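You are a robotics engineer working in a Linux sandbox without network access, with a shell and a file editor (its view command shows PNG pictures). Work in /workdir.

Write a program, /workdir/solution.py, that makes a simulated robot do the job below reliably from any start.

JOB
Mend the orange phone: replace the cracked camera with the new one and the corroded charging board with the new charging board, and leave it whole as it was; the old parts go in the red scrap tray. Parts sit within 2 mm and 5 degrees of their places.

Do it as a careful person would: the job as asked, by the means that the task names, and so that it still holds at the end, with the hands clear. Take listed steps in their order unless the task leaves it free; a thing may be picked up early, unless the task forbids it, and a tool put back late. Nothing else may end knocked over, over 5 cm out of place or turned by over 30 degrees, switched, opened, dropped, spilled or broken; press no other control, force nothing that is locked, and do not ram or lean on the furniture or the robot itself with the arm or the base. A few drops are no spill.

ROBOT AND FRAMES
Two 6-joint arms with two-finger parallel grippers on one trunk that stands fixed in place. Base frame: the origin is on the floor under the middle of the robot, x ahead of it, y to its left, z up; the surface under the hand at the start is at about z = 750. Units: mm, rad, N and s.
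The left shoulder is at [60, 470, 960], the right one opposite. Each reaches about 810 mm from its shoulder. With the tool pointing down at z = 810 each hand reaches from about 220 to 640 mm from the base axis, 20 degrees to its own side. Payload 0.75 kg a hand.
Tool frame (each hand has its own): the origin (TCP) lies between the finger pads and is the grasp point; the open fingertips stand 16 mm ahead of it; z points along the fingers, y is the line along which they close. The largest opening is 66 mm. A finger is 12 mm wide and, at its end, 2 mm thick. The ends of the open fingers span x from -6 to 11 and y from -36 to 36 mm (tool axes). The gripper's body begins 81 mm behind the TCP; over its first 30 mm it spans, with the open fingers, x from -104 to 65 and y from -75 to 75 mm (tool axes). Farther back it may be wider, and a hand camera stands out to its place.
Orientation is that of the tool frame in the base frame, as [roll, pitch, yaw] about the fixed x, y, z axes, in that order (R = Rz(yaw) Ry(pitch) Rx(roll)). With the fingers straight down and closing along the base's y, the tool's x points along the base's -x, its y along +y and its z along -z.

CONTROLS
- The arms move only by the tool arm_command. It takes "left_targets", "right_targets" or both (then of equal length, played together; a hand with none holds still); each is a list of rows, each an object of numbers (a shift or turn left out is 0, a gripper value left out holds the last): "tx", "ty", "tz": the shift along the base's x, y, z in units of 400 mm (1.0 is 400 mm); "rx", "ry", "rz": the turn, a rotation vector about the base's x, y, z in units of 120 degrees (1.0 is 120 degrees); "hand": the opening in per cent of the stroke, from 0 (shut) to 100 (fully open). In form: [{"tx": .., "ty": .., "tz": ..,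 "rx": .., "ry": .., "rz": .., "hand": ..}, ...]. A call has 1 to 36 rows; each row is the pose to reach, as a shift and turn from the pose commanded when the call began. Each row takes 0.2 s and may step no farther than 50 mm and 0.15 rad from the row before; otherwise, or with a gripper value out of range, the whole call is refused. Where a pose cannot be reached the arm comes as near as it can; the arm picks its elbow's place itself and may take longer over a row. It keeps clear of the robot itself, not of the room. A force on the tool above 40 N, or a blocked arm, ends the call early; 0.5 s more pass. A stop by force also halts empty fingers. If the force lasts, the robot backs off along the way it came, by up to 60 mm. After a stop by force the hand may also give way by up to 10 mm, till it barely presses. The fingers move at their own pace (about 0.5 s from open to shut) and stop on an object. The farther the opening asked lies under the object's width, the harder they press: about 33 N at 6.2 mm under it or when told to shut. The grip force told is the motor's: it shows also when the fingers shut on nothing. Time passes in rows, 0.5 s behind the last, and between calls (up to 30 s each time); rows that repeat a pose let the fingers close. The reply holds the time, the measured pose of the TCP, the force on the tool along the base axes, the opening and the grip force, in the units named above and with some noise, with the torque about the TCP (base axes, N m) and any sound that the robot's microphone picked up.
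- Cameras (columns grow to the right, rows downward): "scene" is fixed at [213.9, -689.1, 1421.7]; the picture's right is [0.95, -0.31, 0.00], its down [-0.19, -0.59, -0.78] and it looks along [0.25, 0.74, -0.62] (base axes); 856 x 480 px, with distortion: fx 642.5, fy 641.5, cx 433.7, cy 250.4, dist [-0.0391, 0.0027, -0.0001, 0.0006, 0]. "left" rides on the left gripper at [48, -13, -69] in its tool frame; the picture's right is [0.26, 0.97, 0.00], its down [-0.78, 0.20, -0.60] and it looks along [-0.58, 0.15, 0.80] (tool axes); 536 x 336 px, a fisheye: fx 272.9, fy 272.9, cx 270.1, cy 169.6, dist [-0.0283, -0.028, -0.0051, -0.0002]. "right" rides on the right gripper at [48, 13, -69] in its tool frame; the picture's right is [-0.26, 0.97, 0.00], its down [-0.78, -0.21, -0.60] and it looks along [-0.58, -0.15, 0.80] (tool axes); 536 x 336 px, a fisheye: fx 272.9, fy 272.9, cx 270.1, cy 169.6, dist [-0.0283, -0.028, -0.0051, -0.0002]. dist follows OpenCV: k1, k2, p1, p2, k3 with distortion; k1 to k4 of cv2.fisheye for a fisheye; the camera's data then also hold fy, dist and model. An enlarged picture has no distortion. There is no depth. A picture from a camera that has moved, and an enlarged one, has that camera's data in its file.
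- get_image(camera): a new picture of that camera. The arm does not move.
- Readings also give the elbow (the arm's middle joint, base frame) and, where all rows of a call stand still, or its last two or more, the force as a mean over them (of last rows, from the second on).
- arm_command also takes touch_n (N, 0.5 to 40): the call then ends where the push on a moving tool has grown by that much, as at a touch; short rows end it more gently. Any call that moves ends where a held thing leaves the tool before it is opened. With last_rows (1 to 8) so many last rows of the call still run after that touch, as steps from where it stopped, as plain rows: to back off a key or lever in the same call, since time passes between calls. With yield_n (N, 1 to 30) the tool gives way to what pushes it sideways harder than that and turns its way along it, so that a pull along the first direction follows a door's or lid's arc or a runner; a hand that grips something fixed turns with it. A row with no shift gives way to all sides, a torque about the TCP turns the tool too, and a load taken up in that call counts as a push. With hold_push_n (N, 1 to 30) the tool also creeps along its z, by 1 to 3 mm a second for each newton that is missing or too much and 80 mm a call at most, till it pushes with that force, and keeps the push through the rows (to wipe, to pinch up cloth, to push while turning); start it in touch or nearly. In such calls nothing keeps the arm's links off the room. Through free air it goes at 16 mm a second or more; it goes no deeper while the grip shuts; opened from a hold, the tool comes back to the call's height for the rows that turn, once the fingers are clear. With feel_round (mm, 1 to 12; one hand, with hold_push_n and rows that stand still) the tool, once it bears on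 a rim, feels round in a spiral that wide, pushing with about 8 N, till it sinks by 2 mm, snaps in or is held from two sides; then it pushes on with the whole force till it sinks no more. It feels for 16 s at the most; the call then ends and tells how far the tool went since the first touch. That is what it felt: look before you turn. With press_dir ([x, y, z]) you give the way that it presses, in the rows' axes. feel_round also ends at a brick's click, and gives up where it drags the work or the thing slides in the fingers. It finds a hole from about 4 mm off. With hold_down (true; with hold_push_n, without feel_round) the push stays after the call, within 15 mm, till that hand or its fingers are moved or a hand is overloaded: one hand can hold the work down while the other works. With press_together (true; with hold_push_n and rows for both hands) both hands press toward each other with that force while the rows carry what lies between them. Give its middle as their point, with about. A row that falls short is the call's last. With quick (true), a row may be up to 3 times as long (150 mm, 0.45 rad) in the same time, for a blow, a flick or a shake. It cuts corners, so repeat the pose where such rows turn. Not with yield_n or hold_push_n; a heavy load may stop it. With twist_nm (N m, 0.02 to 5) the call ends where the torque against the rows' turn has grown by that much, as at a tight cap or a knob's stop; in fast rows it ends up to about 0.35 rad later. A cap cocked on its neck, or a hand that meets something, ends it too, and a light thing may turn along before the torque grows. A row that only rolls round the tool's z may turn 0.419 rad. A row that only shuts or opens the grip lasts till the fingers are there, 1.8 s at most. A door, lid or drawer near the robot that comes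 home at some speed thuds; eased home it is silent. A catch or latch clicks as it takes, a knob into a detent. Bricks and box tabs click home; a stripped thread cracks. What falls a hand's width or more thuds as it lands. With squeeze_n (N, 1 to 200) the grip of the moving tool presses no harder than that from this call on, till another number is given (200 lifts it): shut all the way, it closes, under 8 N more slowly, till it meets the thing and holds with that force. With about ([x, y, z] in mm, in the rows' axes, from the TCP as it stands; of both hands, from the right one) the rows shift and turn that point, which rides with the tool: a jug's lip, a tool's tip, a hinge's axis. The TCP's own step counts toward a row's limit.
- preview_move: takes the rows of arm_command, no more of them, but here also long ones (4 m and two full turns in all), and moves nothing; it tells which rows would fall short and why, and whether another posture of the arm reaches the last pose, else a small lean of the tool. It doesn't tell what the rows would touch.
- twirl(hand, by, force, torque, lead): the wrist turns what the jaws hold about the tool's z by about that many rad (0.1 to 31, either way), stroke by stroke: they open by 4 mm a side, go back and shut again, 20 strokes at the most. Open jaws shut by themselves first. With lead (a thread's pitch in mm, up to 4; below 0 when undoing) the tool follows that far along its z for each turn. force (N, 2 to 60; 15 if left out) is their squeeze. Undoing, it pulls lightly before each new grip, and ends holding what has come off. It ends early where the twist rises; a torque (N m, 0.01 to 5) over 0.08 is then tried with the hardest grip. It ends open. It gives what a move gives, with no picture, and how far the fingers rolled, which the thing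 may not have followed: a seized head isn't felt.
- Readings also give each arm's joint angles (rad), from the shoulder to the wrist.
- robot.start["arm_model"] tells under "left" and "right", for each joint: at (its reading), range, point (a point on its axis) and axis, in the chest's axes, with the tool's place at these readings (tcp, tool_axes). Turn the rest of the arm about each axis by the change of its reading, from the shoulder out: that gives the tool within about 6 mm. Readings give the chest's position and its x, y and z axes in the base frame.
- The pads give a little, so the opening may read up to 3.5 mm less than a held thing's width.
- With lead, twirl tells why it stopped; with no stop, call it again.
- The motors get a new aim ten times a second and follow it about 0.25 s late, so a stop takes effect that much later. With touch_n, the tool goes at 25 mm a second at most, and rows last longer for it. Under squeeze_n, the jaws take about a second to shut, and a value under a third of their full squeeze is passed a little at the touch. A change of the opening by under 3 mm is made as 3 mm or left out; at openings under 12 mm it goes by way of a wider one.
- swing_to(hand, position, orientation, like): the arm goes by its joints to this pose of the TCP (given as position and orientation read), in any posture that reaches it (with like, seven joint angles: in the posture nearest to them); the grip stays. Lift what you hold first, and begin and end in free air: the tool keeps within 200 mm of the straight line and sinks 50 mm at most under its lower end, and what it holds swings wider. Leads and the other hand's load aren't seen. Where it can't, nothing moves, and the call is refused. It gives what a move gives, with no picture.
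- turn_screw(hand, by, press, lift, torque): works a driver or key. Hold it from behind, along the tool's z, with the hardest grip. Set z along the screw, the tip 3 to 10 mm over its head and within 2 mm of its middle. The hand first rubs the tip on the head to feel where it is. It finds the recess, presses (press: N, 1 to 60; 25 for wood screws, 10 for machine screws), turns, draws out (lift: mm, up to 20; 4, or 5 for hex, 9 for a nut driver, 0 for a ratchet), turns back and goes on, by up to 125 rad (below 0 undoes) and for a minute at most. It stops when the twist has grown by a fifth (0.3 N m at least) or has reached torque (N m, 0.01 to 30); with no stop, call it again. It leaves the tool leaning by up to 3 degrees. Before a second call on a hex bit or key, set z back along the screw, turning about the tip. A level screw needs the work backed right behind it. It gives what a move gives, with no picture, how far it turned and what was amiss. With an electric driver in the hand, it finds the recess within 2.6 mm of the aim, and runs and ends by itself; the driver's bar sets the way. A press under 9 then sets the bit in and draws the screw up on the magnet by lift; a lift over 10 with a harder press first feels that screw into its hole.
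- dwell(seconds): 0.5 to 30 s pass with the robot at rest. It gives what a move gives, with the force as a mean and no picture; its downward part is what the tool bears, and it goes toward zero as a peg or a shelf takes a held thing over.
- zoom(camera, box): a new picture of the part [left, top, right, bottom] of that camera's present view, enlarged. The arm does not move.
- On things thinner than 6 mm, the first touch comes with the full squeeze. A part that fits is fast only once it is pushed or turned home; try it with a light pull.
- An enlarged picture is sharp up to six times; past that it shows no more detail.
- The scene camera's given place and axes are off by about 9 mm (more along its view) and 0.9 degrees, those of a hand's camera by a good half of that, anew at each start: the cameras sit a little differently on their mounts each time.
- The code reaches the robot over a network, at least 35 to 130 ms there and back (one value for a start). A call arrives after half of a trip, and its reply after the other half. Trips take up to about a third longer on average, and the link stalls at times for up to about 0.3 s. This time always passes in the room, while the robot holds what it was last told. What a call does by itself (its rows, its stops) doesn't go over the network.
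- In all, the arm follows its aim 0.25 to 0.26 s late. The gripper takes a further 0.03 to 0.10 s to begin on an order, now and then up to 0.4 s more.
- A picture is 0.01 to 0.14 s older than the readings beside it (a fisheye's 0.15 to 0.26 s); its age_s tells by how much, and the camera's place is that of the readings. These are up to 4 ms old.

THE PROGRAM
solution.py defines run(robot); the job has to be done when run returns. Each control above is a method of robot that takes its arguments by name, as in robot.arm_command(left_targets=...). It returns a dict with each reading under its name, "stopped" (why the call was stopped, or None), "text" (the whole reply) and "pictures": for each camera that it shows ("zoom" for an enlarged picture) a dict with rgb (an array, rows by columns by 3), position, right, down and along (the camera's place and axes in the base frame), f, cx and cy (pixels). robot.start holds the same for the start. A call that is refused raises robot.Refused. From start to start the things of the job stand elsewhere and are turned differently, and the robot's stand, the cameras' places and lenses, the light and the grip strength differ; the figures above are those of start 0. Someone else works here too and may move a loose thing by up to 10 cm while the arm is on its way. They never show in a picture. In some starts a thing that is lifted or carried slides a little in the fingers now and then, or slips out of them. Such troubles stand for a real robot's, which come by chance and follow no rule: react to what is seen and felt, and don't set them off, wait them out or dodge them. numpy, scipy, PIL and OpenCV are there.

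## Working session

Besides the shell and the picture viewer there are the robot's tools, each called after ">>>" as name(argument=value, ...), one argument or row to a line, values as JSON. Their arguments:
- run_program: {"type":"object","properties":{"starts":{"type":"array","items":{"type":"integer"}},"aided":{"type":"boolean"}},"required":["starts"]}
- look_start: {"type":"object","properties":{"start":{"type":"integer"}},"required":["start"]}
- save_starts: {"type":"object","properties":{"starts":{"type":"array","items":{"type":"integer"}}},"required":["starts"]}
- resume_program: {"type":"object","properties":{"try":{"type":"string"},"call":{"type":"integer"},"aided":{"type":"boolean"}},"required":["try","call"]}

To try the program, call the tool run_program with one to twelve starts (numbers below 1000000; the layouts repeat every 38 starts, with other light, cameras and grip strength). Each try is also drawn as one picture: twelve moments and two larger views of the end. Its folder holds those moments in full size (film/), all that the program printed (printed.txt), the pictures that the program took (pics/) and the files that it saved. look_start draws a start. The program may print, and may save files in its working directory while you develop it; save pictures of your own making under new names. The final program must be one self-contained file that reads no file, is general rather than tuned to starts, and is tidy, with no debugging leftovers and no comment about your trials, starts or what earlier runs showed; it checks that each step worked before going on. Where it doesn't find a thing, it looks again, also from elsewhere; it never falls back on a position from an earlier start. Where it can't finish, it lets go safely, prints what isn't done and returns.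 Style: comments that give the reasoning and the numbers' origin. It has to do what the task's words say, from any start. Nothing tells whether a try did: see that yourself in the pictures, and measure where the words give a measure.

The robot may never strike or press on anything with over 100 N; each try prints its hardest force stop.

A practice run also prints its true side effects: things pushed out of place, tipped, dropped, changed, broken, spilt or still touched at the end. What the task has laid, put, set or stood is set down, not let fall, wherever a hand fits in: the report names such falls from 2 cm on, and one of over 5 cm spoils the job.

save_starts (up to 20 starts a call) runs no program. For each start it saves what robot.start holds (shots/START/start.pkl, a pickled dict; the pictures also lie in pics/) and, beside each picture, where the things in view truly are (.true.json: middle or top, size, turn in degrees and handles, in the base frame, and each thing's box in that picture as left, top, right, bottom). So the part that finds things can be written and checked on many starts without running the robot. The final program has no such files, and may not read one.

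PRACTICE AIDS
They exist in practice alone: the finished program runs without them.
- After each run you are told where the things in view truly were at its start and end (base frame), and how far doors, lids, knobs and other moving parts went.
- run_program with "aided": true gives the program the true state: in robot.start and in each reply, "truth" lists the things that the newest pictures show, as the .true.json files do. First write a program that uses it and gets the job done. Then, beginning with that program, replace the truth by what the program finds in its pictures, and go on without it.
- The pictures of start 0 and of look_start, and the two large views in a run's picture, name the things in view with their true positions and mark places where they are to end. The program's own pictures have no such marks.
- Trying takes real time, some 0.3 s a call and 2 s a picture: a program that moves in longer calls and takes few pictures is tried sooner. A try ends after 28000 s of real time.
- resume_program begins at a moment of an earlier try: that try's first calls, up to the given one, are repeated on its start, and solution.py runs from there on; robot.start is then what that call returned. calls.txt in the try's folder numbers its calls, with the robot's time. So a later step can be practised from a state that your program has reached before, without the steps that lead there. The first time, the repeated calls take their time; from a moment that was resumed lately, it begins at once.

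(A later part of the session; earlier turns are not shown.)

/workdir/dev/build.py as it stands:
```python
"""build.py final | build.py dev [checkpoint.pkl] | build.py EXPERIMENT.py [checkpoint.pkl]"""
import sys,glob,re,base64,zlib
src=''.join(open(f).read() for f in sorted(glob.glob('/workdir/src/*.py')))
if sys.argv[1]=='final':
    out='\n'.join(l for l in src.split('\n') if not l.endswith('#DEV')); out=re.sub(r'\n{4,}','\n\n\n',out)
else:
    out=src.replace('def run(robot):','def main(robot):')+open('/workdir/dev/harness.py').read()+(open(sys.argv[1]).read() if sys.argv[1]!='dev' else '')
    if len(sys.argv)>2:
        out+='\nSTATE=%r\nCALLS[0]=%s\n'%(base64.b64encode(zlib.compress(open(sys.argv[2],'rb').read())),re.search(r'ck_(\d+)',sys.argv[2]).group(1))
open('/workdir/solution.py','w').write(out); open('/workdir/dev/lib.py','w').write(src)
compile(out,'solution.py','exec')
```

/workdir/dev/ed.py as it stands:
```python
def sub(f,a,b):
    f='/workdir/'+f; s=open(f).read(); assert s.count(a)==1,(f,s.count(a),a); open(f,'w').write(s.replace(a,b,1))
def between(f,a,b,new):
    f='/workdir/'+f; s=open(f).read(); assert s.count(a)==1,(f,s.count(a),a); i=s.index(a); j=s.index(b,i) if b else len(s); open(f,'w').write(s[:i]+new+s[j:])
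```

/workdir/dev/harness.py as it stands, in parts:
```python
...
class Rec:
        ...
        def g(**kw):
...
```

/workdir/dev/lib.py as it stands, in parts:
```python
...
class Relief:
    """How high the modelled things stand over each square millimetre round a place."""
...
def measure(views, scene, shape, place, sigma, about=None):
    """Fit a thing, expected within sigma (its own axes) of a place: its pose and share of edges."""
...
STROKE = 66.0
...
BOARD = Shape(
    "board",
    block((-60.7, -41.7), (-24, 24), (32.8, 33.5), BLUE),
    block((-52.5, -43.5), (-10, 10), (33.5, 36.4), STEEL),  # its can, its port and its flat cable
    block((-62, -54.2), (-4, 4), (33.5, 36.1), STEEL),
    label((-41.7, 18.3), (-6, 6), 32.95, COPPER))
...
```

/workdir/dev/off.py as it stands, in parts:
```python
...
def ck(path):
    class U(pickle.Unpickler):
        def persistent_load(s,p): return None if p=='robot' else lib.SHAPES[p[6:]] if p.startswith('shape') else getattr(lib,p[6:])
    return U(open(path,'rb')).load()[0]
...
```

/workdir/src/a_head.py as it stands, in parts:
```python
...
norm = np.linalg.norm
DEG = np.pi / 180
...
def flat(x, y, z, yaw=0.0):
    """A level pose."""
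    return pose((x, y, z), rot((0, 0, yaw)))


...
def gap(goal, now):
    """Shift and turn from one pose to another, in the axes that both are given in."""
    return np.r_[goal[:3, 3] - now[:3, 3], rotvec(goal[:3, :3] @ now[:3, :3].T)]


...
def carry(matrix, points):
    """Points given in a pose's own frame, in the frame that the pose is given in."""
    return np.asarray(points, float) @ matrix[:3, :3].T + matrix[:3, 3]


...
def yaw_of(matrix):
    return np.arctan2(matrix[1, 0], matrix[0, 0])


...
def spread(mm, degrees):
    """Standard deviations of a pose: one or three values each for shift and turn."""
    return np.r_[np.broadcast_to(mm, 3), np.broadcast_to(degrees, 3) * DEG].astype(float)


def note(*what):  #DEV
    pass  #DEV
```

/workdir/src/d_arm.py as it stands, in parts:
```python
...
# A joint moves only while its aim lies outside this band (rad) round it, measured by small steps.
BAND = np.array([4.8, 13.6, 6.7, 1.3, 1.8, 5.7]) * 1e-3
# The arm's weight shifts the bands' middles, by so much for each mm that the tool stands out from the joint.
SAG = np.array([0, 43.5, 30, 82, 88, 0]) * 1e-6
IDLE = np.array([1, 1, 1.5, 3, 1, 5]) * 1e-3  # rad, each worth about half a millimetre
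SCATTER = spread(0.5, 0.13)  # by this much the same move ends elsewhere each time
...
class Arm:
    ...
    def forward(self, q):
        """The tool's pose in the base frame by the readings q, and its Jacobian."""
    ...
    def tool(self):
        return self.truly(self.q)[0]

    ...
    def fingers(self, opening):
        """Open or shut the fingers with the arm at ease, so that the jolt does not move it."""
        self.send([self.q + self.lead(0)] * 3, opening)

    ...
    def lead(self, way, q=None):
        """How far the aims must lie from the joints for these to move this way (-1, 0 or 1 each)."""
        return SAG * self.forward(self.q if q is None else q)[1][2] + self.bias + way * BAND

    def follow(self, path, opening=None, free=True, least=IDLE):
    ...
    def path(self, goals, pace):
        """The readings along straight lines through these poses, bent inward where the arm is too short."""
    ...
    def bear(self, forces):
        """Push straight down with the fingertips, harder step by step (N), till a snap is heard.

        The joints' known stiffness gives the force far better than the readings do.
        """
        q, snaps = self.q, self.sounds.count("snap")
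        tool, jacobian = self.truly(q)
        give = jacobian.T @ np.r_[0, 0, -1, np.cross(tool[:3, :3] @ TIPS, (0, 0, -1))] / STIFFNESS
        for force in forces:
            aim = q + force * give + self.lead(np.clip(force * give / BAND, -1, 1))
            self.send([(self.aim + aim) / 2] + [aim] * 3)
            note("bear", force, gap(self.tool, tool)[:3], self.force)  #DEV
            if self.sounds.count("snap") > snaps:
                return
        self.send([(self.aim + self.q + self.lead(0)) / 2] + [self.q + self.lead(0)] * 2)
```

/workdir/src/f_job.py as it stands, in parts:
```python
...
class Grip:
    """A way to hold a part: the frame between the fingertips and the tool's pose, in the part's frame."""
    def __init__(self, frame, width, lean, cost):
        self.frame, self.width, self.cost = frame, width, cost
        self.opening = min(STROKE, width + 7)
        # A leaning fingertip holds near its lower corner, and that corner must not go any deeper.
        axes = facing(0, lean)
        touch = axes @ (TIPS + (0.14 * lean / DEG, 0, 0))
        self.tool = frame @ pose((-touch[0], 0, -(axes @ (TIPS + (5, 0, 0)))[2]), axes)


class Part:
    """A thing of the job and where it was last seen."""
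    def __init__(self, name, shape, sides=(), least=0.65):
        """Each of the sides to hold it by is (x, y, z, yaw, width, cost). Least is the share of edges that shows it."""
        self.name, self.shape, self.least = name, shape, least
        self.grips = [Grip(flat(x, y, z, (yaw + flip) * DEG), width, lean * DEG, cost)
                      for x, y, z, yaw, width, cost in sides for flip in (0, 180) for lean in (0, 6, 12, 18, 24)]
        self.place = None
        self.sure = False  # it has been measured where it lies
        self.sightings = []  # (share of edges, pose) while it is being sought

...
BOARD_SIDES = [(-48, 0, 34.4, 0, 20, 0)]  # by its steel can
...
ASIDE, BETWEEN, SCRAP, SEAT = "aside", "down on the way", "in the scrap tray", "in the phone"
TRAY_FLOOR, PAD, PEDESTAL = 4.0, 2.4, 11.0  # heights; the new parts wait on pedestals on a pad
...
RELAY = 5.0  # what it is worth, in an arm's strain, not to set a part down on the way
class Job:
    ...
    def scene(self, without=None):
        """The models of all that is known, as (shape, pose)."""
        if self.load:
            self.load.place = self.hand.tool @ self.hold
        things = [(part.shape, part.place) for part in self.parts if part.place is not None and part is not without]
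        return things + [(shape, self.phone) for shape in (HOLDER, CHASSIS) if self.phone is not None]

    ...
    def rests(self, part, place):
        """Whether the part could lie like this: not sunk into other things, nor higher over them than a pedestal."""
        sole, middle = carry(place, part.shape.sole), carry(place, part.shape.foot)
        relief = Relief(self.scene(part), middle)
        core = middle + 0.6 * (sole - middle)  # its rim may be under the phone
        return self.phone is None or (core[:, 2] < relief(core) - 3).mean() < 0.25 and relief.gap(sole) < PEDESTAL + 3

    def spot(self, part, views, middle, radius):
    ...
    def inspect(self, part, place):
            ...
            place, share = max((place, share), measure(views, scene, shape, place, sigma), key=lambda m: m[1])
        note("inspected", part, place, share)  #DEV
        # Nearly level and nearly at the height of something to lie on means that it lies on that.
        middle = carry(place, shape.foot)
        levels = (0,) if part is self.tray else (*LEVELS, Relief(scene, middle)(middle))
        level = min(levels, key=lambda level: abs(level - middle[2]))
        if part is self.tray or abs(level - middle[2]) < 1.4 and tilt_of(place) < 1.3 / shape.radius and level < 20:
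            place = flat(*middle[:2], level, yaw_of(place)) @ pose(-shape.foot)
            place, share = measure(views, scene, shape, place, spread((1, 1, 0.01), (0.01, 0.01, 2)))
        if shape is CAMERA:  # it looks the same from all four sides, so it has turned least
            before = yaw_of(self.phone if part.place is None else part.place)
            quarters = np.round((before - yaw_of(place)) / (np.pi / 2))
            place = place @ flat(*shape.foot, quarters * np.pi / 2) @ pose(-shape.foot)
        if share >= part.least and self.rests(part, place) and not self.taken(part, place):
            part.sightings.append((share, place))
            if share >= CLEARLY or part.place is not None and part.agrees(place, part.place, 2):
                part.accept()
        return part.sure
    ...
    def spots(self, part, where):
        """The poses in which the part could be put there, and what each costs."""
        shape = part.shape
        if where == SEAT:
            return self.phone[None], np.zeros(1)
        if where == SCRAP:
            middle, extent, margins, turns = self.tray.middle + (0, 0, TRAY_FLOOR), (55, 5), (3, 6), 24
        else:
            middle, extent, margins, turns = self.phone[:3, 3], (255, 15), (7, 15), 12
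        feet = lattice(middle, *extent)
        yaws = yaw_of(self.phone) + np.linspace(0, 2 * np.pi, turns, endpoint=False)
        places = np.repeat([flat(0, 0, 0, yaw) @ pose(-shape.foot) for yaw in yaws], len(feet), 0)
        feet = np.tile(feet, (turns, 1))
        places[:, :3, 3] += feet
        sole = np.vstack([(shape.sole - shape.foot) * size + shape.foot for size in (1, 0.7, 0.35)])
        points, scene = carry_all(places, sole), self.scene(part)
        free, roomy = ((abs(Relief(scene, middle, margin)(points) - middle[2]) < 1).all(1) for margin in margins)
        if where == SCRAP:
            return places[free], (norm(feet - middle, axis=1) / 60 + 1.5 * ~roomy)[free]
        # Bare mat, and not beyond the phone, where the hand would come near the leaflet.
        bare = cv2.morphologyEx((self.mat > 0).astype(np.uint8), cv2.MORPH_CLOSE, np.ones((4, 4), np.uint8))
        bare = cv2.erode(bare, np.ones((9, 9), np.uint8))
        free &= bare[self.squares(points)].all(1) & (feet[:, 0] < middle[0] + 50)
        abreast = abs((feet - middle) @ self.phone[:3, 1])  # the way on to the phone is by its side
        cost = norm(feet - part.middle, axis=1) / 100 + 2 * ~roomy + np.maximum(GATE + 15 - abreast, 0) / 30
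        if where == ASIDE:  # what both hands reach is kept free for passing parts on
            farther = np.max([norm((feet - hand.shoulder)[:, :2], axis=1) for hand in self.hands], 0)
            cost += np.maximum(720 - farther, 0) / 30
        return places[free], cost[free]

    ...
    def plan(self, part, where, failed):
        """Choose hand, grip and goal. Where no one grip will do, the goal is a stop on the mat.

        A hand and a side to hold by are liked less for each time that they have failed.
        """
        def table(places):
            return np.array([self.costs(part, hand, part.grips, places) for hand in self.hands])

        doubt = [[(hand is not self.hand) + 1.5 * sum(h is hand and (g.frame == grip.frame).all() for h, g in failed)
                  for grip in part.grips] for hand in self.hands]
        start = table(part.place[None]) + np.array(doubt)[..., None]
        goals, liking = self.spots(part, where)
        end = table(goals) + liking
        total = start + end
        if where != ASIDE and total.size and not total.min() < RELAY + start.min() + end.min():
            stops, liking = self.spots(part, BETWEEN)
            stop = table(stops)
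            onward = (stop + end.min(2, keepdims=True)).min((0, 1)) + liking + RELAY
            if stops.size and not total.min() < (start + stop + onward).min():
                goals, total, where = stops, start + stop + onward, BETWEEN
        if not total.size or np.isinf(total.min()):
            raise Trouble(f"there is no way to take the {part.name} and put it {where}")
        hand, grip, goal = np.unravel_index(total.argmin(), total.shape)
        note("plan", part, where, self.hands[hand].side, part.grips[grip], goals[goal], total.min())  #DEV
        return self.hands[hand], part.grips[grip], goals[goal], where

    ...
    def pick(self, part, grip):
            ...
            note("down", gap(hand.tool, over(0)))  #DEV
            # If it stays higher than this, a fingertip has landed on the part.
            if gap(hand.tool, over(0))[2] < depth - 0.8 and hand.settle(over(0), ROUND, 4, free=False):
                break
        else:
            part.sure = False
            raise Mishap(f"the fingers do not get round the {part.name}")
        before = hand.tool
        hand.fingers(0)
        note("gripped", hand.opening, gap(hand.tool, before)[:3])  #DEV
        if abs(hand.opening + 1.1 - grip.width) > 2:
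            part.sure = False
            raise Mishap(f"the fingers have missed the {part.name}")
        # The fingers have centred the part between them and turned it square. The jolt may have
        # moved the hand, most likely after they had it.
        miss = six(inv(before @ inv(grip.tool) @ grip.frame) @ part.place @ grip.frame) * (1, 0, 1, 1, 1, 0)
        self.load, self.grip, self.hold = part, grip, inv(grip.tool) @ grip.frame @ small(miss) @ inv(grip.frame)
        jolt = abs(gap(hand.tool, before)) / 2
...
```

View /workdir/pics/t.png

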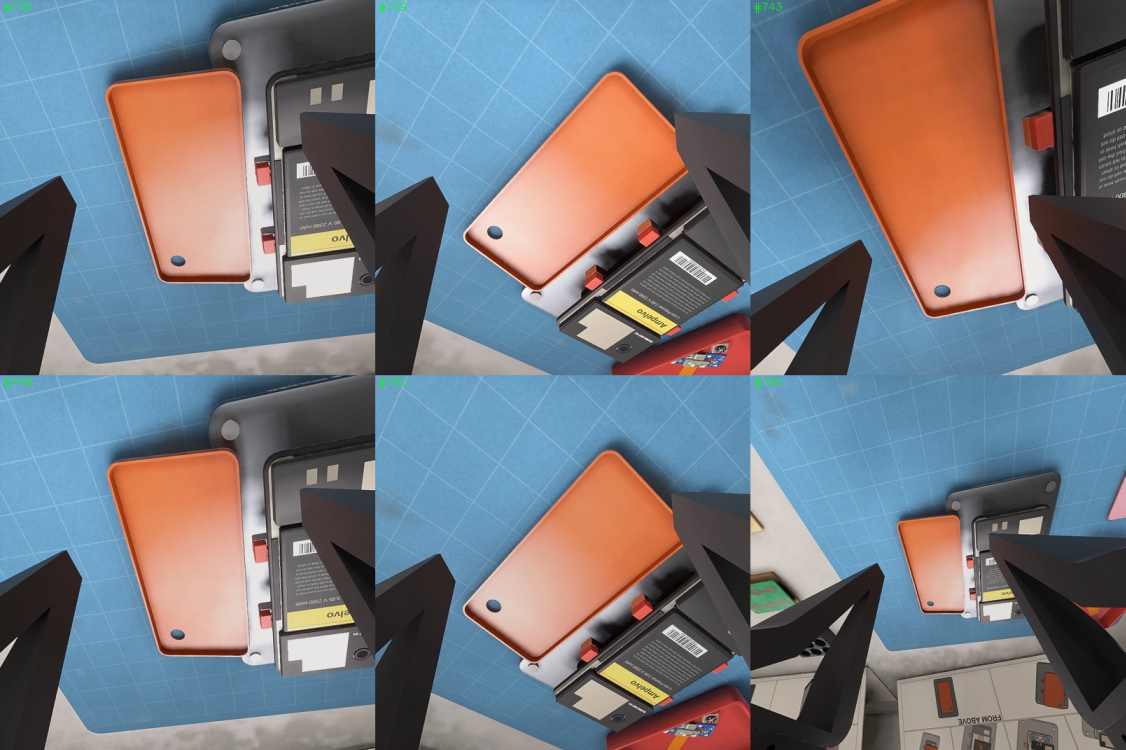

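```bash
cd /workdir && python3 - <<'E'
import sys; sys.path.insert(0,'dev')
from ed import *
f='src/f_job.py'
sub(f,'''        self.opening = min(STROKE, width + 7)
''','''        self.opening = min(STROKE, width + 7)
        self.shut = width - 8  # gives the full squeeze; fingers that shut farther would fling a part that slips
''')
sub(f,'''        self.grips = [Grip(flat(x, y, z, (yaw + flip) * DEG), width, lean * DEG, cost)
                      for x, y, z, yaw, width, cost in sides for flip in (0, 180) for lean in (0, 6, 12, 18, 24)]
''','''        # Each 6 degrees of lean give the arm 20 mm more reach; the most leaves little of a fingertip to hold with.
        self.grips = [Grip(flat(x, y, z, (yaw + flip) * DEG), width, lean * DEG, cost + 12 * (lean > 24))
                      for x, y, z, yaw, width, cost in sides for flip in (0, 180) for lean in range(0, 31, 6)]
''')
sub(f,'''        hand.fingers(0)
        note("gripped"''','''        hand.fingers(grip.shut)
        note("gripped"''')
sub(f,'''            hand.fingers(0)
            if abs(hand.opening''','''            hand.fingers(self.grip.shut)
            if abs(hand.opening''')
sub(f,'''        sole, middle = carry(place, part.shape.sole), carry(place, part.shape.foot)
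        relief = Relief(self.scene(part), middle)
        core = middle + 0.6 * (sole - middle)  # its rim may be under the phone
        return self.phone is None or (core[:, 2] < relief(core) - 3).mean() < 0.25 and relief.gap(sole) < PEDESTAL + 3
''','''        if self.phone is None or part is self.tray:  # the holder is not known yet, and things lie in the tray
            return True
        sole, middle = carry(place, part.shape.sole), carry(place, part.shape.foot)
        relief = Relief(self.scene(part), middle)
        core = middle + 0.6 * (sole - middle)  # its rim may be under the phone
        return (core[:, 2] < relief(core) - 3).mean() < 0.25 and relief.gap(sole) < PEDESTAL + 3
''')
sub(f,'''            place, share = measure(views, scene, shape, place, spread((1, 1, 0.01), (0.01, 0.01, 2)))
''','''            place, level_share = measure(views, scene, shape, place, spread((1, 1, 0.01), (0.01, 0.01, 2)))
            share = level_share if part is self.tray else max(share, level_share)
''')
sub(f,'''        free, roomy = ((abs(Relief(scene, middle, margin)(points) - middle[2]) < 1).all(1) for margin in margins)
        if where == SCRAP:
            return places[free], (norm(feet - middle, axis=1) / 60 + 1.5 * ~roomy)[free]
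''','''        under, around = (Relief(scene, middle, margin)(points) - middle[2] for margin in margins)
        free, roomy = (abs(under) < 1).all(1), (abs(around) < 1).all(1)
        if where == SCRAP:  # where little of the tray is within reach, the one old part may have to go on the other
            inside, rise = ((under > -1) & (under < 6)).all(1), under.max(1)
            places[:, 2, 3] += rise
            return places[inside], (norm(feet - middle, axis=1) / 60 + 1.5 * ~roomy + 3 * rise)[inside]
''')
sub(f,'''            onward = (stop + end.min(2, keepdims=True)).min((0, 1)) + liking + RELAY
            if stops.size and not total.min() < (start + stop + onward).min():
                goals, total, where = stops, start + stop + onward, BETWEEN
''','''            relayed = start + stop + liking + RELAY + (stop + end.min(2, keepdims=True)).min((0, 1))
            if relayed.min(initial=np.inf) < total.min():
                goals, total, where = stops, relayed, BETWEEN
''')
f='src/d_arm.py'
sub(f,'''BAND = np.array([4.8, 13.6, 6.7, 1.3, 1.8, 5.7]) * 1e-3
# The arm's weight shifts the bands' middles, by so much for each mm that the tool stands out from the joint.
SAG = np.array([0, 43.5, 30, 82, 88, 0]) * 1e-6
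''','''BAND = np.array([5.2, 3.3, 6.7, 1.9, 1.9, 5.9]) * 1e-3
# The arm's weight shifts and widens the bands, by so much for each mm that the tool stands out from the joint.
SAG = np.array([0, 43.5, 32, 40, 20, 0]) * 1e-6
DRAG = np.array([0, 19.7, 0, 0, 0, 0]) * 1e-6
''')
sub(f,'''        return SAG * self.forward(self.q if q is None else q)[1][2] + self.bias + way * BAND
''','''        levers = self.forward(self.q if q is None else q)[1][2]
        return SAG * levers + self.bias + way * (BAND + DRAG * abs(levers))
''')
sub(f,'''        for force in forces:
            aim = q + force * give + self.lead(np.clip(force * give / BAND, -1, 1))
''','''        band = self.lead(1) - self.lead(0)
        for force in forces:
            aim = q + force * give + self.lead(np.clip(force * give / band, -1, 1))
''')
E
sed -n '/def spots/,/def costs/p' src/f_job.py; python3 dev/build.py dev; cat > /tmp/b.py <<'E'
import sys,time; sys.path.insert(0,'/workdir/dev')
from off import *
job=ck('/workdir/runs/032_start115/ck_224.pkl')
part=job.old_board
part.grips=Part('x',BOARD,BOARD_SIDES).grips
for n in (12,0):
    t=time.time(); h,g,goal,where=job.plan(part,SCRAP,[]); print(h.side,np.arccos(-g.tool[2,2])/DEG,carry(goal,BOARD.foot)-job.tray.middle,yaw_of(goal)/DEG,where,time.time()-t)
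    part.grips=[g for g in part.grips if g.cost<10]
E
python3 /tmp/b.py
```

```text
    def spots(self, part, where):
        """The poses in which the part could be put there, and what each costs."""
        shape = part.shape
        if where == SEAT:
            return self.phone[None], np.zeros(1)
        if where == SCRAP:
            middle, extent, margins, turns = self.tray.middle + (0, 0, TRAY_FLOOR), (55, 5), (3, 6), 24
        else:
            middle, extent, margins, turns = self.phone[:3, 3], (255, 15), (7, 15), 12
        feet = lattice(middle, *extent)
        yaws = yaw_of(self.phone) + np.linspace(0, 2 * np.pi, turns, endpoint=False)
        places = np.repeat([flat(0, 0, 0, yaw) @ pose(-shape.foot) for yaw in yaws], len(feet), 0)
        feet = np.tile(feet, (turns, 1))
        places[:, :3, 3] += feet
        sole = np.vstack([(shape.sole - shape.foot) * size + shape.foot for size in (1, 0.7, 0.35)])
        points, scene = carry_all(places, sole), self.scene(part)
        under, around = (Relief(scene, middle, margin)(points) - middle[2] for margin in margins)
        free, roomy = (abs(under) < 1).all(1), (abs(around) < 1).all(1)
        if where == SCRAP:  # where little of the tray is within reach, the one old part may have to go on the other
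            inside, rise = ((under > -1) & (under < 6)).all(1), under.max(1)
            places[:, 2, 3] += rise
            return places[inside], (norm(feet - middle, axis=1) / 60 + 1.5 * ~roomy + 3 * rise)[inside]
        # Bare mat, and not beyond the phone, where the hand would come near the leaflet.
        bare = cv2.morphologyEx((self.mat > 0).astype(np.uint8), cv2.MORPH_CLOSE, np.ones((4, 4), np.uint8))
        bare = cv2.erode(bare, np.ones((9, 9), np.uint8))
        free &= bare[self.squares(points)].all(1) & (feet[:, 0] < middle[0] + 50)
        abreast = abs((feet - middle) @ self.phone[:3, 1])  # the way on to the phone is by its side
        cost = norm(feet - part.middle, axis=1) / 100 + 2 * ~roomy + np.maximum(GATE + 15 - abreast, 0) / 30
        if where == ASIDE:  # what both hands reach is kept free for passing parts on
            farther = np.max([norm((feet - hand.shoulder)[:, :2], axis=1) for hand in self.hands], 0)
            cost += np.maximum(720 - farther, 0) / 30
        return places[free], cost[free]

    def costs(self, part, hand, grips, places):
right 24.000000000000004 [15.    0.    7.86] 29.837657450055236 in the scrap tray 1.519934892654419
right 24.000000000000004 [15.    0.    7.86] 29.837657450055236 in the scrap tray 0.7100472450256348
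```

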